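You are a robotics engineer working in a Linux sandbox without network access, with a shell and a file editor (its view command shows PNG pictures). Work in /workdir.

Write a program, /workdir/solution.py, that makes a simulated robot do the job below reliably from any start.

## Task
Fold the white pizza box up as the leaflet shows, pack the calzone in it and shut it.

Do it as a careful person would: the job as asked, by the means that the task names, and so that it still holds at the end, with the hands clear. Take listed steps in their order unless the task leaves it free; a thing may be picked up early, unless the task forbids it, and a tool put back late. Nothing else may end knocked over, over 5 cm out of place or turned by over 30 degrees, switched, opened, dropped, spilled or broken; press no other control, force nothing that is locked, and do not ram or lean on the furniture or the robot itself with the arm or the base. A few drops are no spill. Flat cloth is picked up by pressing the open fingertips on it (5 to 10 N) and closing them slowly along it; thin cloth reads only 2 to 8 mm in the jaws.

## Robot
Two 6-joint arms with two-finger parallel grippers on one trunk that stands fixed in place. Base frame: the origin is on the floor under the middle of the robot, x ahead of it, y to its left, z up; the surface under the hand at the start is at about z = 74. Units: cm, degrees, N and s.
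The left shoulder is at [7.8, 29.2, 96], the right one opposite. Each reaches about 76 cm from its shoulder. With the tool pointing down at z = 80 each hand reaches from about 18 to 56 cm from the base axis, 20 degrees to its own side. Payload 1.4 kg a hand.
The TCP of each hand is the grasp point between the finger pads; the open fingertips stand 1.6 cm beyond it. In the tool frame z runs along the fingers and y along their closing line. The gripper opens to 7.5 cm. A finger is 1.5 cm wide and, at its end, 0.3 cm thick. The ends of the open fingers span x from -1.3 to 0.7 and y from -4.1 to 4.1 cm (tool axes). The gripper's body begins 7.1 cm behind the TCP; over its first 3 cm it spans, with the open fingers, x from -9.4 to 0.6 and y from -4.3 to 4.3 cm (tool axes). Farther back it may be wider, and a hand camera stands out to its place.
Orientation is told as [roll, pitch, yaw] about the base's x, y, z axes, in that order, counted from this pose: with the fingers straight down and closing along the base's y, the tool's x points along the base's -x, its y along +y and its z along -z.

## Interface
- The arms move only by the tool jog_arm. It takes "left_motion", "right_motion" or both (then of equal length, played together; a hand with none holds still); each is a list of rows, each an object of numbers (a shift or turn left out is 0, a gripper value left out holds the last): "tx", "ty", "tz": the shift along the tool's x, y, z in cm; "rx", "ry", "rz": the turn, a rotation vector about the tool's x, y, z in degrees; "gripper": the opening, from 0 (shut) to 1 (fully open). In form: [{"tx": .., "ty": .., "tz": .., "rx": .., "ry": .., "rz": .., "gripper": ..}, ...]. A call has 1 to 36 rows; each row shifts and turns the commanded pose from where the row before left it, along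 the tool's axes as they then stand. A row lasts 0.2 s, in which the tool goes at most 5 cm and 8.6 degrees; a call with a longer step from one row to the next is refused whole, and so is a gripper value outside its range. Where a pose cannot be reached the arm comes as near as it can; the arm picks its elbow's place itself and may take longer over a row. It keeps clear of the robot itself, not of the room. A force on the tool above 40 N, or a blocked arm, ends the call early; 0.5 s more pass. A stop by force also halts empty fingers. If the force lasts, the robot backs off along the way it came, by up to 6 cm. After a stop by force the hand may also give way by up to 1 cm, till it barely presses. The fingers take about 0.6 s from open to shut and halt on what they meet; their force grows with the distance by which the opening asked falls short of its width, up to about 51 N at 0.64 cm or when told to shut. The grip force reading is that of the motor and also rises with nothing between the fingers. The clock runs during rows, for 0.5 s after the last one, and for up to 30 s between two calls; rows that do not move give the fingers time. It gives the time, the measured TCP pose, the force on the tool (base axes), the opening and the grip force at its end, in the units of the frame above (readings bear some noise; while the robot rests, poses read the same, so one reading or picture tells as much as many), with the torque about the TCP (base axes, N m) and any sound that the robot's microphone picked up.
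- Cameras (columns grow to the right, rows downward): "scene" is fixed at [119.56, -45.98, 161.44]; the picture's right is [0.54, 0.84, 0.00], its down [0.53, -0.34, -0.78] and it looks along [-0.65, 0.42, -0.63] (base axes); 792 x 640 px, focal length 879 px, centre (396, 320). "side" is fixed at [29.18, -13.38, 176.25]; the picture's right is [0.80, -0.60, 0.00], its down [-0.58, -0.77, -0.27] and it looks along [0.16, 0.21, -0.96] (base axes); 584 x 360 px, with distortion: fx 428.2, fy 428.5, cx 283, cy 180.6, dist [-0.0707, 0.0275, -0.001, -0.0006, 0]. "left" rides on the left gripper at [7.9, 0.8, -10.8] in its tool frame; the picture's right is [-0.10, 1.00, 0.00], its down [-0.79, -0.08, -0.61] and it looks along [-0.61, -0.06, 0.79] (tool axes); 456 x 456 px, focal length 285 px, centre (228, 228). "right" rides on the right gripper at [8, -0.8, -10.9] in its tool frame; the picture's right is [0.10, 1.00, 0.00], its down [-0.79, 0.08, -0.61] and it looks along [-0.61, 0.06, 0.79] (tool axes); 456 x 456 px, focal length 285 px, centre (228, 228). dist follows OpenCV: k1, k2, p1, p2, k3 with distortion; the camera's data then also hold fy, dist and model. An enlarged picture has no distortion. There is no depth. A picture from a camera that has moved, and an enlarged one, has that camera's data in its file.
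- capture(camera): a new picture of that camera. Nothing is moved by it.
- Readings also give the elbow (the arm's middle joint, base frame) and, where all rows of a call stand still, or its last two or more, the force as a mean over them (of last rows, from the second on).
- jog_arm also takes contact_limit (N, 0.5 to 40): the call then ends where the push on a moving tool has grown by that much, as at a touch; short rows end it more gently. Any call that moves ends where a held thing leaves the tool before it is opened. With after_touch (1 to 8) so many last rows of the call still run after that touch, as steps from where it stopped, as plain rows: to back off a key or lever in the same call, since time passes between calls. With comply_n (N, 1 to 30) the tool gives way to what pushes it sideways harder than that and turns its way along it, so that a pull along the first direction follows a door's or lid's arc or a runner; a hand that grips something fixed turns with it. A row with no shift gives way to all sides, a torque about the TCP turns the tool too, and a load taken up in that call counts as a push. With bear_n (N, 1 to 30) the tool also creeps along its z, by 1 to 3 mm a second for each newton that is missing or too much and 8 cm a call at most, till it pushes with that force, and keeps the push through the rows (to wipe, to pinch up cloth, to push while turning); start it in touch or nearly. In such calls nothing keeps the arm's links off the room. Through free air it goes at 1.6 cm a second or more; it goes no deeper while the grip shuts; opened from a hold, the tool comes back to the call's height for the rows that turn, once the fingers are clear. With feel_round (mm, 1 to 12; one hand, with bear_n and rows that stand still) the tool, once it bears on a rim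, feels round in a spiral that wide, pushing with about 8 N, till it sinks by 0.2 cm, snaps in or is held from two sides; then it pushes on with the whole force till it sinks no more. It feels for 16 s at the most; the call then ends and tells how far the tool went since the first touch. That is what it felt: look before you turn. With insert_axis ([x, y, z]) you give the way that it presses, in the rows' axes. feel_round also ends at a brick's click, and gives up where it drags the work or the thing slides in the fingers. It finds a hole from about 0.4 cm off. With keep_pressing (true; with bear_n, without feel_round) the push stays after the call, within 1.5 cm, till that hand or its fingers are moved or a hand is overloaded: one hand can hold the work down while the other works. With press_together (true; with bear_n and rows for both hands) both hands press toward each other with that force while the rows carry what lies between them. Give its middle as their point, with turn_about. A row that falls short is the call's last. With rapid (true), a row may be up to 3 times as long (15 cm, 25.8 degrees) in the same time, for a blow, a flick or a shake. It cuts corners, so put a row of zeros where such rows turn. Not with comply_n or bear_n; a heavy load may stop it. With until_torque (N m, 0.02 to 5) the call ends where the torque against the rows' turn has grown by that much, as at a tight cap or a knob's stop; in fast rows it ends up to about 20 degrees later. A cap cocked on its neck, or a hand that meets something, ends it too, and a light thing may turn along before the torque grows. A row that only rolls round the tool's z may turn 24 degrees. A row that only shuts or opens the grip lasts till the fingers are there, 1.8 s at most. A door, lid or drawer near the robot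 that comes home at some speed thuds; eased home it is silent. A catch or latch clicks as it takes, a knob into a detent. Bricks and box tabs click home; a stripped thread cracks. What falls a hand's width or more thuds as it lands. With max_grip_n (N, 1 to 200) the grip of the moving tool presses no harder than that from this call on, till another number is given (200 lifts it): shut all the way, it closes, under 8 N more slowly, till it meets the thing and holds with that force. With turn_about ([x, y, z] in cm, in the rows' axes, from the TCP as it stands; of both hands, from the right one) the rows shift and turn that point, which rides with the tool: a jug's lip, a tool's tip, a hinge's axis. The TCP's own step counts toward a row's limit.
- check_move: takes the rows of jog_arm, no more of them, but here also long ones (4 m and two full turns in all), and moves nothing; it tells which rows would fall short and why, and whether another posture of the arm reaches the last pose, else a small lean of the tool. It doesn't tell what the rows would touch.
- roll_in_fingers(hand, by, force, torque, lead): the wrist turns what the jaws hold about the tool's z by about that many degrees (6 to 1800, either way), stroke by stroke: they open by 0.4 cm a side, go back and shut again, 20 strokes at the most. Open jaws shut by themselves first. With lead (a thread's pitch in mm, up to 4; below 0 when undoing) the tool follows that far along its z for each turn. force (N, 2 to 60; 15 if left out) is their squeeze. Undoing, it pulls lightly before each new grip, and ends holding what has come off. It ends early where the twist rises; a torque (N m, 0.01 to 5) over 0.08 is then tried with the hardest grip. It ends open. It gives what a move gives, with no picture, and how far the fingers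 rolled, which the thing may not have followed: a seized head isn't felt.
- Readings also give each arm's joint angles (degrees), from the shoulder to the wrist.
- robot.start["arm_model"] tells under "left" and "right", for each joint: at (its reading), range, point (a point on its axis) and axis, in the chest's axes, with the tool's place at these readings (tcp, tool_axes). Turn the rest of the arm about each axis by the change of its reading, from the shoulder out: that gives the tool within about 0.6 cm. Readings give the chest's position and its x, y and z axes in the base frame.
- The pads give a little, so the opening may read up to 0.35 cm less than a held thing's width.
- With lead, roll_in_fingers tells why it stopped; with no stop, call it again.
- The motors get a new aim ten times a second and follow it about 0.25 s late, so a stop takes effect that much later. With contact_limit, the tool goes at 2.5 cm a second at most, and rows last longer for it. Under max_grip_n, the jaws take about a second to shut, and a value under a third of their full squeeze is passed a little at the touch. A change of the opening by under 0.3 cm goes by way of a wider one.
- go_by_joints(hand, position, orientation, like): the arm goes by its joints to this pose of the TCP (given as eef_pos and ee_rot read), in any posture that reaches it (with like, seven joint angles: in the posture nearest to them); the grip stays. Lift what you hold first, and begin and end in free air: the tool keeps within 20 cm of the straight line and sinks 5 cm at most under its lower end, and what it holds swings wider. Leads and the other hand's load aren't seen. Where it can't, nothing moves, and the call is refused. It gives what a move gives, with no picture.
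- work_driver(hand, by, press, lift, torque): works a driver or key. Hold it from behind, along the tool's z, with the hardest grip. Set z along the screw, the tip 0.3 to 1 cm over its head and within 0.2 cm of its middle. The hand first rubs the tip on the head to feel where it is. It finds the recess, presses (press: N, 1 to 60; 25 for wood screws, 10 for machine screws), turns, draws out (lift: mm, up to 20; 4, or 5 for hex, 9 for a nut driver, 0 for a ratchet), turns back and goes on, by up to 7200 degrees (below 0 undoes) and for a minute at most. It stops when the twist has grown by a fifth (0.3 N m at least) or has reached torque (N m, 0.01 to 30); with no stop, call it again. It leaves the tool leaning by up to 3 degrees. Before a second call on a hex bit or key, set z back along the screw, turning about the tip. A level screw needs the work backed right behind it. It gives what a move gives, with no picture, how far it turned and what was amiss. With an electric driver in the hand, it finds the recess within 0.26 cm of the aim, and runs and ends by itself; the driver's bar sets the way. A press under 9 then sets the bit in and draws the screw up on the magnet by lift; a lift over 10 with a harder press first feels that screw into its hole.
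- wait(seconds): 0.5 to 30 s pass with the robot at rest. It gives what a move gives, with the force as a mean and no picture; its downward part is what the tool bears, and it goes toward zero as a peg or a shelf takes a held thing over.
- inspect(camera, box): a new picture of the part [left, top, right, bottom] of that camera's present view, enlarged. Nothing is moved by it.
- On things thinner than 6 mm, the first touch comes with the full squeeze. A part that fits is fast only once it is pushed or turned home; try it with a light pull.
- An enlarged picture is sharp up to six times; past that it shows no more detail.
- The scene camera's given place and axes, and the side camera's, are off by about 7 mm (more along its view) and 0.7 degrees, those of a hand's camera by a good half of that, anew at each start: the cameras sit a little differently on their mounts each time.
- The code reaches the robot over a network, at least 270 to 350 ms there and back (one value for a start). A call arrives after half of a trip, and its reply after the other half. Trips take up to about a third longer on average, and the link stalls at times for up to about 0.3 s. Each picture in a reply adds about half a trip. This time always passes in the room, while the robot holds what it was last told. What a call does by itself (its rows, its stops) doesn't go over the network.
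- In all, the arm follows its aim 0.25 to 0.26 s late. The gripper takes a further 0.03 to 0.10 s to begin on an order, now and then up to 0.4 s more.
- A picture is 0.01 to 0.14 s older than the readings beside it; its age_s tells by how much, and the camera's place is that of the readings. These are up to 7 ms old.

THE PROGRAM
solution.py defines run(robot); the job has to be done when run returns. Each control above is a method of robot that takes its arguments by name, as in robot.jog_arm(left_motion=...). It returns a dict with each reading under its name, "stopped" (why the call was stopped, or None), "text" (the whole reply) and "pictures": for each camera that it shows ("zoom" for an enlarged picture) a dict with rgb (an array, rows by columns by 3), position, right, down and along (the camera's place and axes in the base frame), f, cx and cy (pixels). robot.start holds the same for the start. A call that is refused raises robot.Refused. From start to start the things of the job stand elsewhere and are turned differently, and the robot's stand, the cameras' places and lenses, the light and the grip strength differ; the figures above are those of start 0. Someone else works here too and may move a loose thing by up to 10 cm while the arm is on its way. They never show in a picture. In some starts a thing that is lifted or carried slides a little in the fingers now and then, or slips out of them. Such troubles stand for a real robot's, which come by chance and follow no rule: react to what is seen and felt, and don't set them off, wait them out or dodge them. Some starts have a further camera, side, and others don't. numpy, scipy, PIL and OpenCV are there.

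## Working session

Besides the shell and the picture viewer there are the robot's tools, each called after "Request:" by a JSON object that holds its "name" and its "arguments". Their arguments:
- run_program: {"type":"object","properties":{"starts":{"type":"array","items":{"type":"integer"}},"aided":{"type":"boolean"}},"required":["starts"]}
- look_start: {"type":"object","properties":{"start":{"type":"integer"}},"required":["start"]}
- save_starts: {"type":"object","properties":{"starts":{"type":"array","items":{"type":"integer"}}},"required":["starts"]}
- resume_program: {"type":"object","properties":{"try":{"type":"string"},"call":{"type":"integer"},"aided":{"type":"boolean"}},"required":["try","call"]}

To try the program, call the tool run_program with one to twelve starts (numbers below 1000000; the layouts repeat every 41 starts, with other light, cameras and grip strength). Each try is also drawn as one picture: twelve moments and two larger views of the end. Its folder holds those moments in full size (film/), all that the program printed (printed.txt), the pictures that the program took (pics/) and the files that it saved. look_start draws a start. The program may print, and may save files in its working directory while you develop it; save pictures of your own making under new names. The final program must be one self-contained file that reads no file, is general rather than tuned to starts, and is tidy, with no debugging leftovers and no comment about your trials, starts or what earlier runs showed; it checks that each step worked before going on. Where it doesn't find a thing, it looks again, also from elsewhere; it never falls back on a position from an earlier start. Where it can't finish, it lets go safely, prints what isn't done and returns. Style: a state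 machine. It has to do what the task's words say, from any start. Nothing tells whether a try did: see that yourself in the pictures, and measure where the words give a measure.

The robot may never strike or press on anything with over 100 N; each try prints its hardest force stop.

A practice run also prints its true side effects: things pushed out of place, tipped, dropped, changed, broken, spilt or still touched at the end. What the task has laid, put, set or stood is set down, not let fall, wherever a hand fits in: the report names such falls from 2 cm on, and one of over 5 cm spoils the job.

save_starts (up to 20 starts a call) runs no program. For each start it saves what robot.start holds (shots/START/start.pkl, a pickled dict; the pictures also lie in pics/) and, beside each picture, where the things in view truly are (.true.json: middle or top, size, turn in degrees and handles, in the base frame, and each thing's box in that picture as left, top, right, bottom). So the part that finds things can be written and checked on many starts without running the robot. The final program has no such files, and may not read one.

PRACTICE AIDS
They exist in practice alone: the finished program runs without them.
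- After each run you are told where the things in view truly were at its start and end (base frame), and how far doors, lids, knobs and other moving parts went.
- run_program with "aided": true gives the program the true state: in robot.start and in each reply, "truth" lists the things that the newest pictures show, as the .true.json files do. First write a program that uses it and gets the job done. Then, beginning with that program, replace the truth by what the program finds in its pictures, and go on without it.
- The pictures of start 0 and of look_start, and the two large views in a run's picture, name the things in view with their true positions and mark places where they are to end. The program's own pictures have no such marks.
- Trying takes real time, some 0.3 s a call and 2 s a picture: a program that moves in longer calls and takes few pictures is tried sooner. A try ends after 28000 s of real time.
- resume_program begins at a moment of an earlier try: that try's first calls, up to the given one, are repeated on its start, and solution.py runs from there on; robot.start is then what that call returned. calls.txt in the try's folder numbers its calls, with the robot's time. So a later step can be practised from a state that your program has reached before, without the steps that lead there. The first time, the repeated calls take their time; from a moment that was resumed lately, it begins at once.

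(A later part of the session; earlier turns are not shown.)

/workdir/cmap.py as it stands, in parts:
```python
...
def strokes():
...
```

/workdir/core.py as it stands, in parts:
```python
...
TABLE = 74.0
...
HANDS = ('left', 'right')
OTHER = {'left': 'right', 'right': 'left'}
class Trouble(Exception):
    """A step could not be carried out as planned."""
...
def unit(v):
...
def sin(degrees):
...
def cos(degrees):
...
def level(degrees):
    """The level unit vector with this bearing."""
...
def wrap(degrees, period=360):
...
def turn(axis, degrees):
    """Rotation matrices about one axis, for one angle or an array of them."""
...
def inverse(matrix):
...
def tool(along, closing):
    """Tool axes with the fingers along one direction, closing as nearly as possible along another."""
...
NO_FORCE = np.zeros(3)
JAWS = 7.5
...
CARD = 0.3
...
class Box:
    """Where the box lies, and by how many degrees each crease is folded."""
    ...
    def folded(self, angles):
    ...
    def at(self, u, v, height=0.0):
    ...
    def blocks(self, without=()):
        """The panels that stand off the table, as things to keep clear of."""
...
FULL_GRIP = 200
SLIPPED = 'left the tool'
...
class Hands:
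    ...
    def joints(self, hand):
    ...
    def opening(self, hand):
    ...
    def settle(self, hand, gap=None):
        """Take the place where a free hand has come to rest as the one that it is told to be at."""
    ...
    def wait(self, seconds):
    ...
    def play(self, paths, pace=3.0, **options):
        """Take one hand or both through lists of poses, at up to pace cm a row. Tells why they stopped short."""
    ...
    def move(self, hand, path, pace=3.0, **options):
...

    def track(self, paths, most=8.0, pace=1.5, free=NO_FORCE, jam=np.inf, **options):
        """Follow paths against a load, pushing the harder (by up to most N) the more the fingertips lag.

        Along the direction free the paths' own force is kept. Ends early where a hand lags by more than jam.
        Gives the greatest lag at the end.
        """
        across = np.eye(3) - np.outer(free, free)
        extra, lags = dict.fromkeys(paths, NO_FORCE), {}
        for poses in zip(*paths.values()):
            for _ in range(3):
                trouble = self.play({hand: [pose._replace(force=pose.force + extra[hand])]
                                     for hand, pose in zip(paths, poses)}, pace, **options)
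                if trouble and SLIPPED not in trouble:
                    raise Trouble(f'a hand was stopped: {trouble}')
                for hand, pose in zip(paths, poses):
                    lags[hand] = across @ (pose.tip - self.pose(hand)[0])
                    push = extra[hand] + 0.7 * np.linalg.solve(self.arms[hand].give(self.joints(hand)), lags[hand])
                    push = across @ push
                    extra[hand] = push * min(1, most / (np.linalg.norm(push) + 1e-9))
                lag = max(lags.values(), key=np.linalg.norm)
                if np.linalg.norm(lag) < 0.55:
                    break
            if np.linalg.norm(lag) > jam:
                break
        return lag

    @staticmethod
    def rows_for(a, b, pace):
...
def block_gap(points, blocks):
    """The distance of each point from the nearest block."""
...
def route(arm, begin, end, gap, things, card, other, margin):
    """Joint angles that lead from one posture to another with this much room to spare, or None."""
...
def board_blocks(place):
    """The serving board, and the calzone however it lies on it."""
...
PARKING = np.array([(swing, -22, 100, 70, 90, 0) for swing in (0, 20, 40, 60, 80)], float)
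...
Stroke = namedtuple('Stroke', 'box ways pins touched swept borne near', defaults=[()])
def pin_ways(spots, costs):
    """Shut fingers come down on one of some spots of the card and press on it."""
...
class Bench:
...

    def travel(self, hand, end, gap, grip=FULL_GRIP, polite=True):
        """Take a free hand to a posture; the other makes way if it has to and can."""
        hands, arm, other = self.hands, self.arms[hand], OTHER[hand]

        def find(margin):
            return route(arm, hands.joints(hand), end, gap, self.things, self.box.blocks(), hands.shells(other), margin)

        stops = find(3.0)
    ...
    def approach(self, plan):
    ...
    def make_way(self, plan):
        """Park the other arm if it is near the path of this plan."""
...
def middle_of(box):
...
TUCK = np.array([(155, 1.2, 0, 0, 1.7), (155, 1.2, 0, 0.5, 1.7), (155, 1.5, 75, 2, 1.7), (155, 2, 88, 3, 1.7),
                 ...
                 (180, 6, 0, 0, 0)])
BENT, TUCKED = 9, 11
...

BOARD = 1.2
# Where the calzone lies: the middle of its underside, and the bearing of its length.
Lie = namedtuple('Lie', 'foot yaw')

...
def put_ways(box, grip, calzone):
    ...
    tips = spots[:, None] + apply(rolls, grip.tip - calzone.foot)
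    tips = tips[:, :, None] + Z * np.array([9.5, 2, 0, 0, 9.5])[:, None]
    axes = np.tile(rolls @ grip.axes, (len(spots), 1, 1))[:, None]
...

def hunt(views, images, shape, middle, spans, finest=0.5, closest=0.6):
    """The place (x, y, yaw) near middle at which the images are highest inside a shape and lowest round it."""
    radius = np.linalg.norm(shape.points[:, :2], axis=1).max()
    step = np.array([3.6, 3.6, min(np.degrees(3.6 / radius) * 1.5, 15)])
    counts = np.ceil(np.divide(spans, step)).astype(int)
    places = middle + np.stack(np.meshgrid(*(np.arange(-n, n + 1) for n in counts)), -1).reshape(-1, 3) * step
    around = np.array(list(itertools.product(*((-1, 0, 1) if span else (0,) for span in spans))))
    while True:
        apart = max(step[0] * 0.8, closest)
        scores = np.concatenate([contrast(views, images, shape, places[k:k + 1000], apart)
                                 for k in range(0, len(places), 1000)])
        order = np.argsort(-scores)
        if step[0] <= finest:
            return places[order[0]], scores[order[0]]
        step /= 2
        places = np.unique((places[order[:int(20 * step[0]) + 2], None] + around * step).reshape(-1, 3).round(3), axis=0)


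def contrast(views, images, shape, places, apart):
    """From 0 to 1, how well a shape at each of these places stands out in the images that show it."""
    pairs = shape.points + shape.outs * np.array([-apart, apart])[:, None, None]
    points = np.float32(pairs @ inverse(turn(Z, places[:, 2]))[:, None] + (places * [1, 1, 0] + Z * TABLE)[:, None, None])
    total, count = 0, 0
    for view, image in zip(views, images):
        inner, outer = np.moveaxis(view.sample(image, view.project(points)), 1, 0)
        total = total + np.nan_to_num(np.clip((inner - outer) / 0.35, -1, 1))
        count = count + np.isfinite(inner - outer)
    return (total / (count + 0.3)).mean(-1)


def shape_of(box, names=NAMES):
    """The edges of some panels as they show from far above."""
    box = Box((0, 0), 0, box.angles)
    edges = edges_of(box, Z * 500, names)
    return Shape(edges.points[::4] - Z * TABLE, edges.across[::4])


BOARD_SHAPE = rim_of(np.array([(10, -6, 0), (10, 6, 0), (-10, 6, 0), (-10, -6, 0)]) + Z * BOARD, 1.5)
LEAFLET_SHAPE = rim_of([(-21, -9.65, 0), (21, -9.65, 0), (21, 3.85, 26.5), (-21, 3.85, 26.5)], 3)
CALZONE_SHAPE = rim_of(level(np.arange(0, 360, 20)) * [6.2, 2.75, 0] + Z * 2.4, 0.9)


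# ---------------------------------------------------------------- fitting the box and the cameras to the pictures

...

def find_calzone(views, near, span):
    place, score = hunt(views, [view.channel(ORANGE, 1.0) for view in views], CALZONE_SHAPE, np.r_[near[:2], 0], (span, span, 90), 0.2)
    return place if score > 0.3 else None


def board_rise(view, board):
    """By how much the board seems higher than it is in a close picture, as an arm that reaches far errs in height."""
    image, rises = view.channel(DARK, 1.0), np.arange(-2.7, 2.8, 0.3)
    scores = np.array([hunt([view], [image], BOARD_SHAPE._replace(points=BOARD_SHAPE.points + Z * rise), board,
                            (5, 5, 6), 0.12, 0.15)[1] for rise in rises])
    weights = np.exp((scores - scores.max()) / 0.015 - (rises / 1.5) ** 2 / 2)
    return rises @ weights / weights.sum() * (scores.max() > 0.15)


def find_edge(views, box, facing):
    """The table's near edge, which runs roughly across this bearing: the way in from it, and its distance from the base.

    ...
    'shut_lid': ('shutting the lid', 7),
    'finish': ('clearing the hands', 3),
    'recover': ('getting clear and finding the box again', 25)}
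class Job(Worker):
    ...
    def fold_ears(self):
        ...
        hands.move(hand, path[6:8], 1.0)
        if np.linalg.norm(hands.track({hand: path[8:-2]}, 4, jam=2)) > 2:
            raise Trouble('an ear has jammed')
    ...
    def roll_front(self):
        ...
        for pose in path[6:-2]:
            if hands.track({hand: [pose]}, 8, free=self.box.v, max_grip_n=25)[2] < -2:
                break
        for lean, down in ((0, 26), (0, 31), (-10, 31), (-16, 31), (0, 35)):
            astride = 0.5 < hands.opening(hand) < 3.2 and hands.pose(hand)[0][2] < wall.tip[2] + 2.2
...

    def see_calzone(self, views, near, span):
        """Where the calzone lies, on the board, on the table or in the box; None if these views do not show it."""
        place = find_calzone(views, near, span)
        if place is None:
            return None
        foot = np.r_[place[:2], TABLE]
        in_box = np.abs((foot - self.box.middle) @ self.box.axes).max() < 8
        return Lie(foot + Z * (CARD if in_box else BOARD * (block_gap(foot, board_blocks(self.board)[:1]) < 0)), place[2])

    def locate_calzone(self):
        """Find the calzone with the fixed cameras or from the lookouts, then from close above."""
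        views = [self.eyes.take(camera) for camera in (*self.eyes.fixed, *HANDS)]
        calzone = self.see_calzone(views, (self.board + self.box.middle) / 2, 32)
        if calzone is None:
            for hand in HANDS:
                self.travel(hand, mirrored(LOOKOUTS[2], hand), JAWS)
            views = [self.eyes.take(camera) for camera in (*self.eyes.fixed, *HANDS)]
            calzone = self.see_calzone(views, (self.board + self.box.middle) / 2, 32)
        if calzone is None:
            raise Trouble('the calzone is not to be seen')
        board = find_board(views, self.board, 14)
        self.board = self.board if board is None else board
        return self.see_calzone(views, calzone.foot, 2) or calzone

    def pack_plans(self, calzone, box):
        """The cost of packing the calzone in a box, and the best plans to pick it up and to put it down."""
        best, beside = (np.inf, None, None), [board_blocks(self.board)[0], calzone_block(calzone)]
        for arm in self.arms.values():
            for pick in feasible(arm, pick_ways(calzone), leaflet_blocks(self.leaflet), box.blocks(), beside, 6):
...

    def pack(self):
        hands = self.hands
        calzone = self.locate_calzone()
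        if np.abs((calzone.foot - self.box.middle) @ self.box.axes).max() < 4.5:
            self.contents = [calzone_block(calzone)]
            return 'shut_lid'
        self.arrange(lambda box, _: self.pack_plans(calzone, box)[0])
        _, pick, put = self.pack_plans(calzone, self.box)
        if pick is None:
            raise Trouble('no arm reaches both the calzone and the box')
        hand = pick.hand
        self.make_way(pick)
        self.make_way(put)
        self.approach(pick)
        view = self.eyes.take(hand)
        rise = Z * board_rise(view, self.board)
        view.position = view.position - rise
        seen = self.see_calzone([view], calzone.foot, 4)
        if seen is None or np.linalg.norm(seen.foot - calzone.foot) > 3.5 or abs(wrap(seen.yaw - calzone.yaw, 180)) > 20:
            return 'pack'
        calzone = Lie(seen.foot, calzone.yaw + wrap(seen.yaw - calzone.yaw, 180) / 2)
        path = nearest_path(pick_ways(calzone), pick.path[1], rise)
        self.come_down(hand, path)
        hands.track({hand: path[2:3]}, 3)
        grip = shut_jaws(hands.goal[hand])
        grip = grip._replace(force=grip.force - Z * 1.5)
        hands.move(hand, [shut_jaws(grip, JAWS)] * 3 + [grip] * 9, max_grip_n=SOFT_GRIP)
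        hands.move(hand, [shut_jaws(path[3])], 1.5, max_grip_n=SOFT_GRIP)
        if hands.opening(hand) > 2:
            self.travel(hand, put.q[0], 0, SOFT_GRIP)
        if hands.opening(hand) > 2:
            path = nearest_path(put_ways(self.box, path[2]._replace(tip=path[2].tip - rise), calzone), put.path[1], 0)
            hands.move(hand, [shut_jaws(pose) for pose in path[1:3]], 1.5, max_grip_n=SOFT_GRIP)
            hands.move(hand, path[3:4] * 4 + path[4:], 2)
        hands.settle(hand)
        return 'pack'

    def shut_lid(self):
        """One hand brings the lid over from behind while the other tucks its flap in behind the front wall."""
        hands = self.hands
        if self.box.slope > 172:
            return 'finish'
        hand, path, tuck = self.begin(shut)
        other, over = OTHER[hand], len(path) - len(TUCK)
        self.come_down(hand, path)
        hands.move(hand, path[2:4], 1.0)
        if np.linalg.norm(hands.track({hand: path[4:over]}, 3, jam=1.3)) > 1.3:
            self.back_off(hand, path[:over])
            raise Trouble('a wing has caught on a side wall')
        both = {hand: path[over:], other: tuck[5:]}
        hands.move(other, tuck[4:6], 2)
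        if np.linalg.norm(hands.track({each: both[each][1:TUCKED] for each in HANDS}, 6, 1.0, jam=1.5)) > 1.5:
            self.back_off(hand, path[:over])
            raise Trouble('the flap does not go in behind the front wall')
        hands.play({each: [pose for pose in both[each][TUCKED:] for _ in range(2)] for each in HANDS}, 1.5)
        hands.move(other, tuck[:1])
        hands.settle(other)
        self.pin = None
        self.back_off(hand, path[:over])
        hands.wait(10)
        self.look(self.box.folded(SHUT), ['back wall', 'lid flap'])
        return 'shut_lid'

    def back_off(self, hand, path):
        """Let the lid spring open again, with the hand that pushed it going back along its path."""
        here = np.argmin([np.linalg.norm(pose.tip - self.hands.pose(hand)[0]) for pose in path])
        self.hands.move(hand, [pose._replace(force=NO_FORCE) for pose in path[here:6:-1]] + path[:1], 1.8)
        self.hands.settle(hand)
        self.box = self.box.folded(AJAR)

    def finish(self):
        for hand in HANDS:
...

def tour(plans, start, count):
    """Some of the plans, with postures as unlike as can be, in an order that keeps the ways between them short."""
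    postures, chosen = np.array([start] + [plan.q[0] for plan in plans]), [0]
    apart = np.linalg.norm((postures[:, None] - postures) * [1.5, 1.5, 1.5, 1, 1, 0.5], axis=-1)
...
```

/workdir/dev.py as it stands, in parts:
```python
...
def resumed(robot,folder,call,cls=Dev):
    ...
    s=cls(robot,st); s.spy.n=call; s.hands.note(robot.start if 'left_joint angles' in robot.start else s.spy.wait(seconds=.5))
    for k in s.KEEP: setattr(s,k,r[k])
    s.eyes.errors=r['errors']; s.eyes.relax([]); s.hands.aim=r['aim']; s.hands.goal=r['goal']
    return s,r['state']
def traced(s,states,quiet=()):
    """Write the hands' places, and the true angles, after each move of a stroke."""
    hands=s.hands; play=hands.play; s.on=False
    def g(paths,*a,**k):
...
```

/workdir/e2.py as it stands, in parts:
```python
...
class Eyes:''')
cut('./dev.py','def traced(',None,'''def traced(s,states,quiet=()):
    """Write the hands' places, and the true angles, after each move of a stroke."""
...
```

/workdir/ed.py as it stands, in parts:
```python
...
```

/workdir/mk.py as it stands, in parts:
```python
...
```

```bash
cd /workdir && cat > /tmp/p.py <<'E'
from ed import *
cut('d_hands',"    def track(self","    @staticmethod",'''    def track(self, paths, most=8.0, pace=1.5, free=NO_FORCE, jam=np.inf, **options):
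        """Follow paths against a load, pushing the harder (by up to most N) the more the fingertips lag.

        Along the direction free the paths' own force is kept. Gives False, at once, where a hand is held back by more
        than jam cm.
        """
        across = np.eye(3) - np.outer(free, free)
        extra, lags = dict.fromkeys(paths, NO_FORCE), {}
        for poses in zip(*paths.values()):
            for _ in range(3):
                trouble = self.play({hand: [pose._replace(force=pose.force + extra[hand])]
                                     for hand, pose in zip(paths, poses)}, pace, **options)
                if trouble and SLIPPED not in trouble:
                    raise Trouble(f'a hand was stopped: {trouble}')
                for hand, pose in zip(paths, poses):
                    lags[hand] = across @ (pose.tip - self.pose(hand)[0])
                    push = extra[hand] + 0.7 * np.linalg.solve(self.arms[hand].give(self.joints(hand)), lags[hand])
                    push = across @ push
                    extra[hand] = push * min(1, most / (np.linalg.norm(push) + 1e-9))
                if max(map(np.linalg.norm, lags.values())) < 0.55:
                    break
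            if any(np.linalg.norm(lags[hand]) > jam and lags[hand] @ pose.force > 0 for hand, pose in zip(paths, poses)):
                return False
        return True

''')
sub('k_job',"if np.linalg.norm(hands.track({hand: path[8:-2]}, 4, jam=2)) > 2:","if not hands.track({hand: path[8:-2]}, 4, jam=2):")
sub('k_job',"""            if hands.track({hand: [pose]}, 8, free=self.box.v, max_grip_n=25)[2] < -2:
""","""            hands.track({hand: [pose]}, 8, free=self.box.v, max_grip_n=25)
            if hands.pose(hand)[0][2] > pose.tip[2] + 2:
""")
cut('k_job',"    def shut_lid(self):","    def back_off",'''    def shut_lid(self):
        """One hand brings the lid over from behind while the other tucks its flap in behind the front wall."""
        hands = self.hands
        if self.box.slope > 150:
            return 'press_lid'
        hand, path, tuck = self.begin(shut)
        other, over = OTHER[hand], len(path) - len(TUCK)
        self.come_down(hand, path)
        hands.move(hand, path[2:4], 1.0)
        if not hands.track({hand: path[4:over]}, 3, jam=1.3):
            self.back_off(hand, path[:over])
            raise Trouble('a wing has caught on a side wall')
        for deeper in (0, 0.5, 1, None):
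            hands.move(other, tuck[4:6], 2)
            if deeper is None:
                self.back_off(hand, path[:over])
                raise Trouble('the flap does not go in behind the front wall')
            both = {hand: path[over:], other: [pose._replace(tip=pose.tip + self.box.v * deeper) for pose in tuck[5:]]}
            if hands.track({each: both[each][1:TUCKED] for each in HANDS}, 6, 1.0, jam=1.5):
                break
            hands.play({each: both[each][TUCKED - 3::-2] for each in HANDS}, 1.5)
        hands.play({each: [pose for pose in both[each][TUCKED:] for _ in range(2)] for each in HANDS}, 1.5)
        hands.move(other, tuck[:1])
        hands.settle(other)
        self.pin = None
        self.back_off(hand, path[:over])
        hands.wait(10)
        self.look(self.box.folded(SHUT), ['back wall', 'lid flap'])
        return 'shut_lid'

''')
cut('k_job',"    def finish(self):","\n\ndef tour",'''    def press_lid(self):
        """A lid whose flap is in, but not all the way, is pressed down near its front edge."""
        hands = self.hands
        if self.box.slope < 150:
            return 'shut_lid'
        if self.is_shut():
            return 'finish'
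        hand, path, _ = self.begin(press)
        self.come_down(hand, path)
        hands.track({hand: path[2:]}, 4, 1.0)
        hands.wait(5)
        hands.move(hand, path[1::-1], 1.5)
        hands.settle(hand)
        self.strokes['press'] += 1
        self.look(self.box.folded(SHUT), ['back wall'])
        return 'press_lid'

    def is_shut(self):
        return self.box.slope > (177 if self.strokes['press'] else 179.5)

    def finish(self):
        for hand in HANDS:
            self.travel(hand, mirrored(PARKING[1], hand), 0)
        self.look(self.box, ['back wall'])
        return None if self.is_shut() else 'press_lid'
''')
sub('k_job',"    'finish': (","    'press_lid': ('pressing the lid home', 8),\n    'finish': (")
sub('k_job',"'finish': ('clearing the hands', 3)","'finish': ('clearing the hands', 4)")
sub('g_folds',"\n\nBOARD = 1.2",'''

def press(box):
    """Shut fingers come down on the lid and take it all the way shut."""
    ways = pin_ways(box.at(np.array([0, -3, 3]), -5.5, 5.6), (0, 0.3, 0.3))
    rise = 14.6 * sin(min(box.slope, 180))
    ways = ways._replace(tips=ways.tips[:, -1:] + Z * np.array([rise + 5, rise + 2, rise / 2, 0])[:, None],
                         forces=-Z * np.array([0, 0, 4, 10])[:, None])
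    return Stroke(box, ways, None, NAMES, box.blocks(), middle_of(box))


BOARD = 1.2''')
# pack
sub('f_work','''    def travel(self, hand, end, gap, grip=FULL_GRIP, polite=True):
        """Take a free hand to a posture; the other makes way if it has to and can."""
        hands, arm, other = self.hands, self.arms[hand], OTHER[hand]

        def find(margin):
            return route(arm, hands.joints(hand), end, gap, self.things, self.box.blocks(), hands.shells(other), margin)
''','''    def travel(self, hand, end, gap, grip=FULL_GRIP, polite=True, load=0.0):
        """Take a hand, and a load of some size, to a posture; the other makes way if it has to and can."""
        hands, arm, other = self.hands, self.arms[hand], OTHER[hand]
        card = [block._replace(half=block.half + load) for block in self.box.blocks()]

        def find(margin):
            return route(arm, hands.joints(hand), end, gap, self.things, card, hands.shells(other), margin)
''')
cut('k_job',"    def pack(self):","    def shut_lid",'''    def pack(self):
        hands = self.hands
        calzone = self.locate_calzone()
        ends = calzone.foot + level(calzone.yaw) * np.array([[-5.2], [5.2]])
        if np.abs((ends - self.box.middle) @ self.box.axes).max() < 8.3:
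            self.contents = [calzone_block(calzone)]
            return 'shut_lid'
        self.arrange(lambda box, _: self.pack_plans(calzone, box)[0])
        _, pick, put = self.pack_plans(calzone, self.box)
        if pick is None:
            raise Trouble('no arm reaches both the calzone and the box')
        hand = pick.hand
        self.make_way(pick)
        self.make_way(put)
        self.approach(pick)
        view = self.eyes.take(hand)
        rise = Z * board_rise(view, self.board)
        view.position = view.position - rise
        seen = self.see_calzone([view], calzone.foot, 4)
        if seen is None or np.linalg.norm(seen.foot - calzone.foot) > 3.5 or abs(wrap(seen.yaw - calzone.yaw, 180)) > 20:
            return 'pack'
        calzone = Lie(seen.foot, calzone.yaw + wrap(seen.yaw - calzone.yaw, 180) / 2)
        path = nearest_path(pick_ways(calzone), pick.path[1], rise)
        if self.pick_up(hand, path):
            self.travel(hand, put.q[0], 0, SOFT_GRIP, load=3)
        if hands.opening(hand) > 2 and hands.goal[hand].gap == 0:
            path = nearest_path(put_ways(self.box, path[2]._replace(tip=path[2].tip - rise), calzone), put.path[1], 0)
            hands.move(hand, [shut_jaws(pose) for pose in path[1:3]], 1.5, max_grip_n=SOFT_GRIP)
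            hands.move(hand, path[3:4] * 4 + path[4:], 2)
        hands.settle(hand)
        self.look(self.box)
        return 'pack'

    def pick_up(self, hand, path):
        """Grip the calzone gently and lift it, unless the jaws have caught only its narrow end or its top."""
        hands = self.hands
        self.come_down(hand, path)
        hands.track({hand: path[2:3]}, 3)
        grip = shut_jaws(hands.goal[hand])
        grip = grip._replace(force=grip.force - Z * 1.5)
        hands.move(hand, [shut_jaws(grip, JAWS)] * 3 + [grip] * 9, max_grip_n=SOFT_GRIP)
        if hands.opening(hand) < 4.9 - 0.4 * self.strokes['pick']:
            self.strokes['pick'] += 1
            hands.move(hand, path[2:3] * 4 + path[3:], 2)
            return False
        hands.move(hand, [shut_jaws(path[3])], 1.5, max_grip_n=SOFT_GRIP)
        return hands.opening(hand) > 2

''')
sub('g_folds',"Z * np.array([9.5, 2, 0, 0, 9.5])","Z * np.array([11, 2, 0, 0, 9.5])")
E
PYTHONPATH=. python3 /tmp/p.py && python3 mk.py && cat > t46.py <<'E'
from replay import *
import sys
from t41 import cal_views
for n in sys.argv[1:]:
    folder=glob.glob(f'runs/094_start{n}')[0]
    st,a,b,true=cal_views(folder); e=eyes_at(st)
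    def mk(tp):
        t,p=tp; e.hands.reply=t['reply']; return e.view_of(t['camera'],p,t['blocks'])
    views=[mk(t) for t in a]
    box=e.find_blank(views)
    for t in b:
        views.append(mk(t)); box=e.align(views,views[-1:],box)
    pickle.dump(e.errors,open(f'/tmp/err{n}.pkl','wb'))
    board=find_board([v.without(map(box.outline,NAMES)) for v in views]); off=offset_of(folder)
    print(n,'gauge',(numbers_of(box)-true)[:3],'board',board)
    for r in records(folder+'/views.pkl'):
        if r['kind']=='calzone' and r['taken'] and r['true']['centre'][2]>76.3:
            r['errors']=e.errors; _,vs=load(folder,r,off); t=np.r_[r['true']['centre'][:2],r['true']['yaw']]
            def err(p): return None if p is None else np.r_[p[:2]-t[:2],wrap(p[2]-t[2],180)].round(1)
            line=f"   {len(vs)}v {err(find_calzone(vs,t,4))}"
            if len(vs)==1:
                rise=board_rise(vs[0],board); vs[0].position=vs[0].position-Z*rise; line+=f" rise {rise:.1f} {err(find_calzone(vs,t,4))}"
            print(line,flush=True)
E
time (python3 t46.py 207 214 226 205 209 > /tmp/a.txt & python3 t46.py 210 211 213 230 232 > /tmp/b.txt; wait); cat /tmp/a.txt /tmp/b.txt
```

```text
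207 gauge [-0.    0.1  -0.05] board [ 69.25 -13.1  -46.88]
   4v [ 0.1 -0.7 -4.6]
   1v [ 0.1 -1.1 -1.8] rise -0.5 [ 0.9 -1.8 -1.8]
   4v [ 0.2 -0.7 -3.6]
   1v [ 0.6 -1.1  0.2] rise -0.3 [ 1.1 -1.5 -0.3]
   4v [ 0.2 -0.8 -4.1]
   1v [ 0.8 -0.9  1.5] rise -0.2 [ 1.2 -1.1 -0.3]
   4v [ 0.2 -0.8 -4.4]
   1v [ 0.3 -0.8 -2.1] rise -0.1 [ 0.6 -1.  -2.1]
214 gauge [0.01 0.03 0.16] board [ 59.8  -14.45  -9.38]
   4v None
   4v [-0.4  0.2 -3.2]
   1v [-1.   0.4 -6.1] rise -0.3 [ -0.8  -0.1 -15.9]
226 gauge [-0.07  0.08  0.2 ] board [ 65.65 -16.7  -26.25]
   4v [-0.1  0.4  1.7]
   1v [ 0.7 -0.2  4. ] rise -0.1 [ 0.7 -0.2  4. ]
205 gauge [-0.13  0.18 -0.01] board [ 57.55  -8.15 101.25]
   4v [-0.3 -0.3 -2. ]
   1v [-0.1  0.  -4.8] rise -0.3 [ 0.   0.  -5.8]
   4v [-0.2 -0.3 -1.8]
   1v [-0.3  0.2 -0.8] rise -0.0 [-0.3  0.2 -0.8]
   4v [-0.2 -0.1  0.2]
   1v [-0.6 -0.6 -4. ] rise -0.3 [-0.5 -0.9 -3.1]
   4v [-0.3 -0.3 -2.5]
   1v [-0.7 -0.6 -1.5] rise -0.3 [-0.5 -1.1 -3.9]
209 gauge [0.08 0.13 0.08] board [ 53.05 -16.7   48.75]
   4v [-0.8  0.  -8.2]
   1v [-0.6  0.1 -2.1] rise -0.1 [-0.6  0.1 -2.1]
210 gauge [-0.05 -0.   -0.03] board [ 65.2  -17.15  18.75]
   4v [-0.4 -0.6  8.7]
   1v [ 0.6 -0.3 -5.4] rise -0.3 [ 0.7 -0.1 -4. ]
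211 gauge [-0.14  0.1  -0.47] board [ 58.9  -11.75  26.25]
   4v [ 0.  -0.2  1.8]
   1v [-0.1 -0.2  7.4] rise 0.0 [-0.1 -0.3  7.4]
213 gauge [-0.05  0.   -0.15] board [58.45 -9.95 65.62]
   4v [-0.6 -0.3 -4.5]
   1v [-0.1  0.6  3. ] rise -0.2 [0.  1.  3.4]
230 gauge [-0.07  0.04  0.04] board [60.7  -4.55 -5.62]
   4v [0.3 0.1 3.7]
   1v [1.  0.3 2.2] rise -0.3 [1.9 0.  6.5]
232 gauge [ 0.01 -0.02  0.09] board [53.05 -9.5  28.12]
   4v [ 0.1 -0.6 -2.6]
   1v [  1.    0.2 -12.4] rise -0.4 [  1.7   0.3 -12.9]
real	2m4.938s
user	4m4.898s
sys	0m0.561s
```

```bash
cd /workdir && cat > t47.py <<'E'
from replay import *
import sys
R=[]
for n in (207,214,226,205,209,210,211,213,230,232):
    folder=f'runs/094_start{n}'; off=offset_of(folder); errors=pickle.load(open(f'/tmp/err{n}.pkl','rb'))
    for r in records(folder+'/views.pkl'):
        if r['kind']=='calzone' and r['taken']:
            r['errors']=errors; _,vs=load(folder,r,off); R.append((n,vs,r['true']))
pickle.dump(R,open('/tmp/cz.pkl','wb')); print(R[0][2])
ims=[];done=set()
for n,vs,t in R:
    if t['centre'][2]<76.3 or (n,len(vs)) in done or n not in (207,214,232,230,210,209): continue
    done.add((n,len(vs)))
    for v in vs[:2]:
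        c=v.project(np.array(t['centre'])); s=v.f/np.linalg.norm(v.position-t['centre'])*10
        im=draw(v,shapes=[(CALZONE_SHAPE,np.r_[t['centre'][:2],t['yaw']])],scale=120/s)
        im=cv2.getRectSubPix(im,(240,240),tuple((c+.5)*120/s)); ims.append(im)
ims=(ims+[ims[0]*0]*18)[:18]
cv2.imwrite('/tmp/m.png',np.vstack([np.hstack(ims[k::3]) for k in range(3)]))
E
python3 t47.py
```

```text
{'name': 'calzone', 'centre': [70.5, -13.7, 76.7], 'size': [12.4, 5.5, 3.0], 'yaw': -47.0, 'tilt': 0, 'foot_top_z': [75.2, 78.2]}
```

View /tmp/m.png

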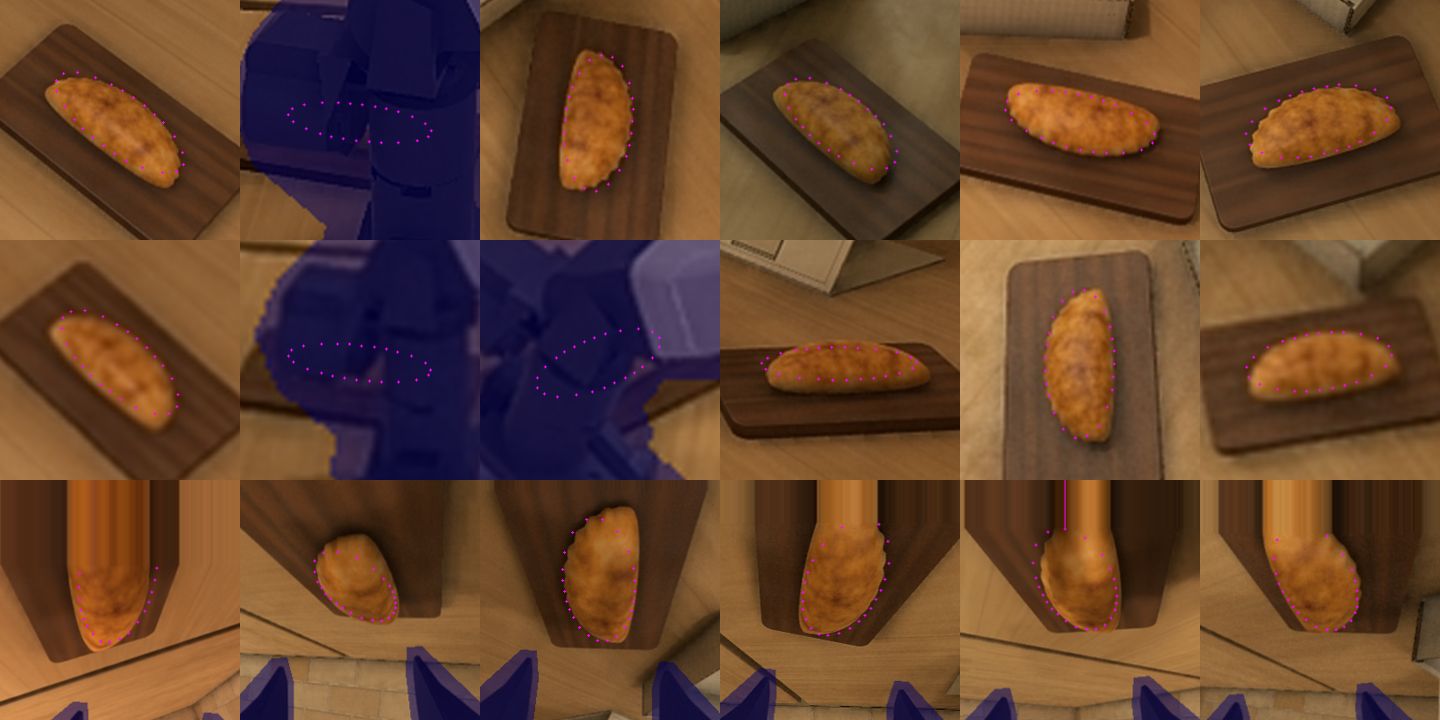

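```bash
cd /workdir && cat > /tmp/p.py <<'E'
from ed import *
cut('h_see',"def hunt(","def shape_of",'''def hunt(views, images, shape, middle, spans, finest=0.5, closest=0.6):
    """The place (x, y, yaw) near middle at which the images are highest inside a shape and lowest round it.

    The shape is the same for all views, or holds one outline for each.
    """
    radius = np.linalg.norm(shape.points[..., :2], axis=-1).max()
    step = np.array([3.6, 3.6, min(np.degrees(3.6 / radius) * 1.5, 15)])
    step /= 4 if max(spans[:2]) < 2 else 1
    counts = np.ceil(np.divide(spans, step)).astype(int)
    places = middle + np.stack(np.meshgrid(*(np.arange(-n, n + 1) for n in counts)), -1).reshape(-1, 3) * step
    around = np.array(list(itertools.product(*((-1, 0, 1) if span else (0,) for span in spans))))
    while True:
        apart = max(step[0] * 0.8, closest)
        scores = np.concatenate([contrast(views, images, shape, places[k:k + 1000], apart)
                                 for k in range(0, len(places), 1000)])
        order = np.argsort(-scores)
        if step[0] <= finest:
            return places[order[0]], scores[order[0]]
        step /= 2
        places = np.unique((places[order[:int(20 * step[0]) + 2], None] + around * step).reshape(-1, 3).round(3), axis=0)


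def contrast(views, images, shape, places, apart):
    """From 0 to 1, how well a shape at each of these places stands out in the images that show it."""
    outlines = shape.points[..., None, None, :, :] + shape.outs[..., None, None, :, :] * np.array([-apart, apart])[:, None, None]
    outlines = np.float32(outlines @ inverse(turn(Z, places[:, 2]))[:, None] + (places * [1, 1, 0] + Z * TABLE)[:, None, None])
    total, count = 0, 0
    for view, image, points in zip(views, images, np.broadcast_to(outlines, (len(views), *outlines.shape[-4:]))):
        inner, outer = np.moveaxis(view.sample(image, view.project(points)), 1, 0)
        total = total + np.nan_to_num(np.clip((inner - outer) / 0.35, -1, 1))
        count = count + np.isfinite(inner - outer)
    return (total / (count + 0.3)).mean(-1)


def silhouettes(solid, place, views):
    """The outlines that a convex solid, given by points on it, has at a place in each of these views."""
    axes, points, outs = turn(Z, place[2]), [], []
    for view in views:
        sight = unit(np.r_[place[:2], TABLE + 2] - view.position) @ axes
        ring = level(np.arange(0, 360, 12)) @ tool(sight, X).T
        outs.append(unit(ring * [0.6, 1, 1] - sight * ((ring * [0.6, 1, 1]) @ sight)[:, None]))
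        points.append(solid[(outs[-1] @ solid.T).argmax(1)])
    return Shape(np.array(points), np.array(outs))


''')
sub('h_see',"Z * 2.4, 0.9)","""Z * 2.4, 0.9)
# The calzone is a half moon: a dome with a blunt side and a round one.
CALZONE_SOLID = np.array([(6.2 * cos(a) * cos(b), (4.0 * sin(a) if a < 180 else -1.5 * abs(sin(a)) ** 0.7) * cos(b) - 1.25 * cos(b),
                           1.1 + sin(b) * (1.9 if b > 0 else 1.1)) for a in range(0, 360, 6) for b in range(-45, 91, 15)])""")
cut('i_eyes',"def find_calzone","def find_edge",'''def find_calzone(views, near, span):
    place, score = hunt(views, [view.channel(ORANGE, 1.0) for view in views], CALZONE_SHAPE, np.r_[near[:2], 0], (span, span, 90))
    return place if score > 0.25 else None


def fit_calzone(views, place, height):
    """The place at which the calzone, lying this far above the table, best fits the views, and how well."""
    images, fits = [view.channel(ORANGE, 1.0) for view in views], []
    for found in (place, place + [0, 0, 180]):
        for _ in range(2):
            found, score = hunt(views, images, silhouettes(CALZONE_SOLID + Z * height, found, views), found, (0.9, 0.9, 7), 0.12, 0.35)
        fits.append((found, score))
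    return max(fits, key=lambda fit: fit[1])


''')
E
PYTHONPATH=. python3 /tmp/p.py && python3 mk.py && cat > t48.py <<'E'
from off import *
R=pickle.load(open('/tmp/cz.pkl','rb')); last=None
for n,vs,t in R:
    T=np.r_[t['centre'][:2],t['yaw']]; h=t['foot_top_z'][0]-74
    def err(p): return None if p is None else np.r_[(np.r_[p[:2]-T[:2],0]@turn(Z,T[2]))[:2],wrap(p[2]-T[2],180)].round(1)
    t0=time.time(); p=find_calzone(vs,T+[.7,.4,0],4); line=f"{n} {len(vs)}v h{h:.1f} {err(p)}"
    if p is not None:
        q,s=fit_calzone(vs,p,h); line+=f" fit {err(q)} {s:.2f} flip{abs(wrap(q[2]-T[2]))>90} {time.time()-t0:.1f}s"
    if len(vs)==1:
        q,s=fit_calzone(last+vs,q0,h); line+=f" all {err(q)} {s:.2f}"
    elif p is not None: last=vs; q0=q
    print(line)
E
python3 t48.py
```

```text
207 4v h1.2 [ 0.5 -0.2 -1.8] fit [ 0.5 -0.1 -3.2] 0.59 flipFalse 0.1s
207 1v h1.2 [ 1.2 -0.8 -1.8] fit [ 0.1 -0.5 -1.7] 0.45 flipFalse 0.0s all [ 0.1 -0.4 -1.7] 0.62
207 4v h1.2 [ 0.5 -0.1 -4.5] fit [ 0.3 -0.1 -3.1] 0.63 flipFalse 0.1s
207 1v h1.2 [ 1.2 -0.1 -2.6] fit [ 0.1 -0.2 -0.8] 0.48 flipFalse 0.0s all [ 0.1 -0.2 -0.3] 0.66
207 4v h1.2 [ 0.5 -0.2 -1.8] fit [ 0.1 -0.2  0.1] 0.63 flipFalse 0.1s
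207 1v h1.2 [ 1.2 -0.1  0.1] fit [ 0.3 -0.1  0.1] 0.67 flipFalse 0.0s all [ 0.1 -0.2  0.1] 0.69
207 4v h1.2 [ 0.8 -0.5 -4.9] fit [ 0.1 -0.3 -0.2] 0.58 flipFalse 0.1s
207 1v h1.2 [ 0.5 -0.2 -4.9] fit [ 0.4 -0.  -0.7] 0.51 flipFalse 0.0s all [ 0.2 -0.2 -0.7] 0.64
207 4v h0.3 [-0.7 -1.2  2.5] fit [-0.1 -0.3  0.6] 0.73 flipFalse 0.1s
214 4v h1.2 None
214 4v h1.2 [0.2 0.1 0.5] fit [ 0.6  0.3 -4.2] 0.45 flipFalse 0.1s
214 1v h1.2 [  1.1  -0.2 -10.8] fit [ 0.8 -0.3 -2.3] 0.73 flipFalse 0.0s all [ 0.6 -0.1 -2.8] 0.52
214 4v h0.3 [ 1.2 -1.3 -9. ] fit [-0.1 -0.  -1.5] 0.78 flipFalse 0.1s
214 1v h0.3 [ 0.4 -0.2 -1.5] fit [ 0.2  0.1 -2.4] 0.77 flipFalse 0.0s all [-0.1  0.  -0.6] 0.83
214 4v h-0.5 [-0.1  0.2 -0.9] fit [1.5 0.8 2.4] 0.37 flipTrue 0.1s
226 4v h1.2 [ 0.4 -0.3  0.8] fit [ 0.1 -0.  -1.1] 0.85 flipFalse 0.0s
226 1v h1.2 [-0.2 -0.1  4.5] fit [-0.1  0.1  1.7] 0.63 flipFalse 0.0s all [ 0.1  0.1 -0.2] 0.87
226 4v h0.3 [-0.3 -0.  -1.8] fit [ 0.2 -0.1 -0.8] 0.87 flipFalse 0.1s
205 4v h1.2 [ 0.5 -0.3 -2.5] fit [ 0.  -0.1 -0.6] 0.80 flipFalse 0.0s
205 1v h1.2 [ 0.  -0.2 -4.4] fit [ 0.1  0.  -0.6] 0.75 flipFalse 0.0s all [ 0.1  0.  -0.6] 0.85
205 4v h1.2 [ 0.4 -0.3 -1.8] fit [ 0.2 -0.1 -1.8] 0.73 flipFalse 0.1s
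205 1v h1.2 [ 0.  -0.2  0.1] fit [-0.1  0.  -0.8] 0.77 flipFalse 0.0s all [ 0.1 -0.1 -1.3] 0.77
205 4v h1.2 [ 0.4 -0.3 -0.8] fit [ 0.1 -0.1  0.2] 0.75 flipFalse 0.1s
205 1v h1.2 [-0.1 -0.6  1.1] fit [-0.6 -0.4  0.2] 0.73 flipFalse 0.0s all [ 0.  -0.2 -0.3] 0.72
205 4v h1.2 [ 0.4 -0.3 -3.9] fit [-0.1 -0.2 -0.6] 0.77 flipFalse 0.1s
205 1v h1.2 [ 0.3 -0.8 -0.1] fit [-0.1 -0.5 -0.6] 0.65 flipFalse 0.0s all [-0.2 -0.3 -1.1] 0.78
205 4v h0.3 [ 0.5 -0.2 -1. ] fit [-0.  -0.1 -1. ] 0.86 flipFalse 0.1s
209 4v h1.2 [ 0.5 -0.4 -4.9] fit [ 0.3 -0.3 -4.4] 0.73 flipFalse 0.1s
209 1v h1.2 [ 0.5 -0.4 -3. ] fit [ 0.2 -0.2  0.8] 0.77 flipFalse 0.0s all [ 0.3 -0.3 -3. ] 0.79
209 4v h0.3 [ 0.5 -0.4  4.6] fit [-0.1 -0.3 -0.1] 0.84 flipFalse 0.1s
210 4v h1.2 [-0.4 -0.4  9.1] fit [ 0.1 -0.4 -3.1] 0.72 flipFalse 0.1s
210 1v h1.2 [ 0.6 -0.3 -4. ] fit [-0.3 -0.2 -2.1] 0.53 flipFalse 0.0s all [-0.1 -0.4 -3.1] 0.73
210 4v h0.3 [ 0.5 -0.7  0.6] fit [-0.4 -0.2  2. ] 0.60 flipFalse 0.1s
211 4v h1.2 [ 0.2 -0.1 -5.2] fit [-0.2 -0.2 -0.1] 0.85 flipFalse 0.1s
211 1v h1.2 [-0.2  0.   6. ] fit [ 0.  -0.1 -1.5] 0.69 flipFalse 0.0s all [-0.  -0.2 -1. ] 0.86
211 4v h0.3 [-0.2 -0.5 -0.9] fit [-0.  -0.1  0.1] 0.83 flipFalse 0.1s
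213 4v h1.2 [ 0.7 -0.4 -5. ] fit [ 0.4 -0.2 -2.2] 0.72 flipFalse 0.1s
213 1v h1.2 [-0.3 -0.4  4.4] fit [-0.1 -0.3 -0.8] 0.74 flipFalse 0.0s all [ 0.2 -0.3 -1.7] 0.76
213 4v h0.3 [0.5 0.  8.1] fit [-0.  -0.4  4.8] 0.85 flipFalse 0.1s
230 4v h1.2 [-0.3  0.   2.2] fit [-0.  -0.1 -1. ] 0.78 flipFalse 0.1s
230 1v h1.2 [-1.1 -0.5  4.1] fit [ 0.  -0.4 -1.5] 0.58 flipFalse 0.0s all [-0.  -0.2 -0.6] 0.79
230 4v h0.3 [-0.1 -0.2 -2.2] fit [-0.  -0.3 -3.2] 0.86 flipFalse 0.1s
232 4v h1.2 [ 0.  -0.6 -1.6] fit [ 0.1 -0.2 -1.6] 0.58 flipFalse 0.1s
232 1v h1.2 [ 0.6 -0.4 -9.1] fit [-0.6  0.1  1.7] 0.51 flipFalse 0.0s all [-0.  -0.2 -0.2] 0.63
232 4v h0.3 [-0.8 -0.6  2.5] fit [ 0.3 -0.3 -0.3] 0.63 flipFalse 0.1s
```

```bash
cd /workdir && cat > /tmp/p.py <<'E'
from ed import *
cut('h_see',"CALZONE_SOLID =",None,'''CALZONE_SOLID = np.array([(6.2 * cos(a) * cos(b), ((4.0 * sin(a) if a < 180 else -1.5 * abs(sin(a)) ** 0.7) - 1.4) * cos(b),
                           1.1 + sin(b) * (1.9 if b > 0 else 1.1)) for a in range(0, 360, 6) for b in range(-45, 91, 15)])
''')
cut('k_job',"    def see_calzone","    def pack_plans",'''    def see_calzone(self, views, near, span):
        """Where the calzone lies, on the board, on the table or in the box; None if these views do not show it."""
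        place = find_calzone(views, near, span)
        if place is None:
            return None
        foot = np.r_[place[:2], TABLE]
        in_box = np.abs((foot - self.box.middle) @ self.box.axes).max() < 8
        height = CARD if in_box else BOARD * (block_gap(foot, board_blocks(self.board)[:1]) < 0)
        place, score = fit_calzone(views, place, height)
        return Lie(np.r_[place[:2], TABLE + height], place[2]) if score > 0.3 else None

    def locate_calzone(self):
        """Find the calzone and its board, from the lookouts if need be. Gives the calzone and the views of it."""
        for posture in (None, *LOOKOUTS[2:]):
            for hand in HANDS * (posture is not None):
                self.travel(hand, mirrored(posture, hand), JAWS)
            views = [self.eyes.take(camera) for camera in (*self.eyes.fixed, *HANDS)]
            self.see_board(views)
            calzone = self.see_calzone(views, (self.board + self.box.middle) / 2, 32)
            if calzone:
                return calzone, views
        raise Trouble('the calzone is not to be seen')

    def see_board(self, views):
        board = find_board(views, self.board, 14)
        self.board = self.board if board is None else board

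''')
sub('k_job',"        calzone = self.locate_calzone()\n","        calzone, views = self.locate_calzone()\n")
cut('k_job',"        view = self.eyes.take(hand)\n        rise","        if self.pick_up",'''        close = [self.eyes.take(camera, points=calzone.foot + RING * 12) for camera in (hand, *self.eyes.fixed)]
        seen = self.see_calzone(close, calzone.foot, 4)
        if seen is None or np.linalg.norm(seen.foot - calzone.foot) > 1.8 or abs(wrap(seen.yaw - calzone.yaw, 180)) > 15:
            return 'pack'
        calzone = self.see_calzone(views + close, calzone.foot, 4) or seen
        path = nearest_path(pick_ways(calzone), pick.path[1], 0)
''')
sub('k_job',"path[2]._replace(tip=path[2].tip - rise)","path[2]")
sub('./dev.py',"    for k in s.KEEP: setattr(s,k,r[k])\n    s.eyes.errors=r['errors']; s.eyes.relax([]); s.hands.aim=r['aim']; s.hands.goal=r['goal']\n",
"""    for k in s.KEEP: setattr(s,k,r[k])
    s.eyes.errors=r['errors']; s.hands.aim=r['aim']; s.hands.goal=r['goal']
    if '094_' in folder: s.eyes.errors=pickle.load(open(f'/tmp/err{folder[-3:]}.pkl','rb')); s.box=Box(s.box.middle[:2]-s.gauge[:2],s.box.yaw-s.gauge[2],s.box.angles); s.gauge=s.gauge*0
    s.eyes.relax([])
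    if '094_' in folder: [s.hands.settle(h) for h in HANDS]
""")
E
PYTHONPATH=. python3 /tmp/p.py && python3 mk.py && grep -n "board_rise\|rise" core.py | head; cat mock.py | head -60
```

```text
1021:    rises = np.array([HOVER, 2, 0, 0, 0, 0, 0, 0, 0.5, 2.5, HOVER])
1028:        rolled = turn(along, np.maximum(rolls, 0) * (rises < HOVER))
1029:        tips.append(inner + apply(rolled, middle - inner) + Z * rises[:, None] + out * np.r_[[0] * 9, 1, 2][:, None])
1203:    """The box with its lid at these slopes: the back wall rises first, then the lid's own crease gives."""
1293:    rise = 14.6 * sin(min(box.slope, 180))
1294:    ways = ways._replace(tips=ways.tips[:, -1:] + Z * np.array([rise + 5, rise + 2, rise / 2, 0])[:, None],
2134:            rise = TABLE + HOVER + 1.5 - here.tip[2]
2135:            if rise > 2:
2136:                out = here._replace(tip=here.tip - here.axes[:, 2] * min(rise, 3))
2137:                self.hands.play({hand: [here] * 4 + [out, out._replace(tip=np.r_[out.tip[:2], here.tip[2] + rise])]}, 2, max_grip_n=FULL_GRIP)
"""Planning-only run of the whole job on the saved layouts."""
from off import *
import sys, builtins, types
LAY=pickle.load(open('layouts.pkl','rb'))
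class Fake:
    class Refused(Exception): pass
    def __init__(s,n):
        s.start=start(n); s.r={k:v for k,v in s.start.items() if k.endswith(('angles','width'))}; s.arms={h:Arm(s.start,h) for h in HANDS}; s.t=0; s.calls=0; s.hold=False
    def wait(s,seconds): s.t+=seconds; return {**s.r,'text':'','stopped':None}
    def jog_arm(s,**k):
        text=''
        for h,a in s.arms.items():
            rows=k.get(h+'_motion')
            if not rows: continue
            tip,R=a.pose(a.angles(s.r[h+'_joint angles'])); p=tcp(tip,R)
            for r in rows:
                assert np.linalg.norm([r['tx'],r['ty'],r['tz']])<=5 and np.linalg.norm([r['rx'],r['ry'],r['rz']])<=8.6
                p=p+R@[r['tx'],r['ty'],r['tz']]; R=R@from_vector([r['rx'],r['ry'],r['rz']])
            q,room=a.solve(p+TIP*R[:,2],R); full=np.zeros(7); full[JOINTS]=MIDDLE+a.signs*(q-MIDDLE)
            s.r[h+'_joint angles']=full; s.r[h+'_grip_width']=max(rows[-1]['gripper']*JAWS,5*(k.get('max_grip_n')==5)); n=len(rows)
            if k.get('max_grip_n')==4: text='heard: click, click'
            if k.get('max_grip_n') in (25,200) and rows[-1]['gripper']==0 and s.hold: s.r[h+'_grip_width']=1.0
            s.hold=k.get('max_grip_n')==25 or (s.hold and k.get('max_grip_n')==200 and rows[-1]['gripper']==0)
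            if k.get('max_grip_n')==25: s.r[h+'_grip_width']=max(s.r[h+'_grip_width'],1.0)
        s.t+=n*.2+.9; s.calls+=1
        return {**s.r,'text':text,'stopped':None}
class Mock(Job):
    def __init__(s,n):
        super().__init__(Fake(n)); lf,bd,ed,bx,cz=LAY[n]; s.log=[]
        s.leaflet=lf; s.board=np.r_[cz[:2],cz[2]]; s.edge=(ed[0],10.5 if n==19 else ed[1]+1); s.box=Box(bx,bx[2]); s.cz=Lie(np.r_[cz[:2],TABLE+BOARD],cz[2]); s.t0=time.process_time()
        s.eyes.take=lambda *a:types.SimpleNamespace(position=np.zeros(3)); core.board_rise=lambda *a:0
        for h in HANDS: s.travel(h,mirrored(LOOKOUTS[0],h),0)
    def look(s,expected,loose=()):
        s.unpin(); s.box=expected
        if loose: s.log.append(''.join(w[0] for w in loose[0].split())+f':{s.cost:.0f}')
    def choose(s,k):
        r=super().choose(k); s.cost=r[0]; return r
    def aim(s,plan,ways): return nearest_path(ways(s.box),plan.path[1],0)
    def better_place(s,rate):
        t=time.process_time(); r=super().better_place(rate); t=time.process_time()-t
        if r: d=numbers_of(r)[:3]; s.log.append(f"[{d[0]:.0f},{d[1]:.0f},{d[2]:.0f} {t:.0f}s]")
        elif t>2: s.log.append(f'[stay {t:.0f}s]')
        return r
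    def carry(s,p): s.log.append('C'+p[0].hand[0]); super().carry(p)
    def slide(s,p): s.log.append('S'); super().slide(p)
    def locate_calzone(s): return s.cz
    def see_calzone(s,*a):
        c=s.cz; s.cz=Lie(s.box.at(0,0,CARD),0); return c
    def recover(s):
        s.fails=getattr(s,'fails',0)+1
        if s.fails>4: raise KeyboardInterrupt
        return super().recover()
if __name__=='__main__':
  for n in map(int,sys.argv[1:]):
    m=Mock(n); core.print=lambda x:m.log.append('<'+x.replace('Trouble while ','')+'>')
    try: m.run('crease_front')
    except KeyboardInterrupt: pass
    print(n,f'cpu {time.process_time()-m.t0:.0f} sim {m.hands.robot.t:.0f} calls {m.hands.robot.calls}',' '.join(m.log).replace('The box is folded, the calzone is in it and the lid is shut.','DONE'),flush=True)
```

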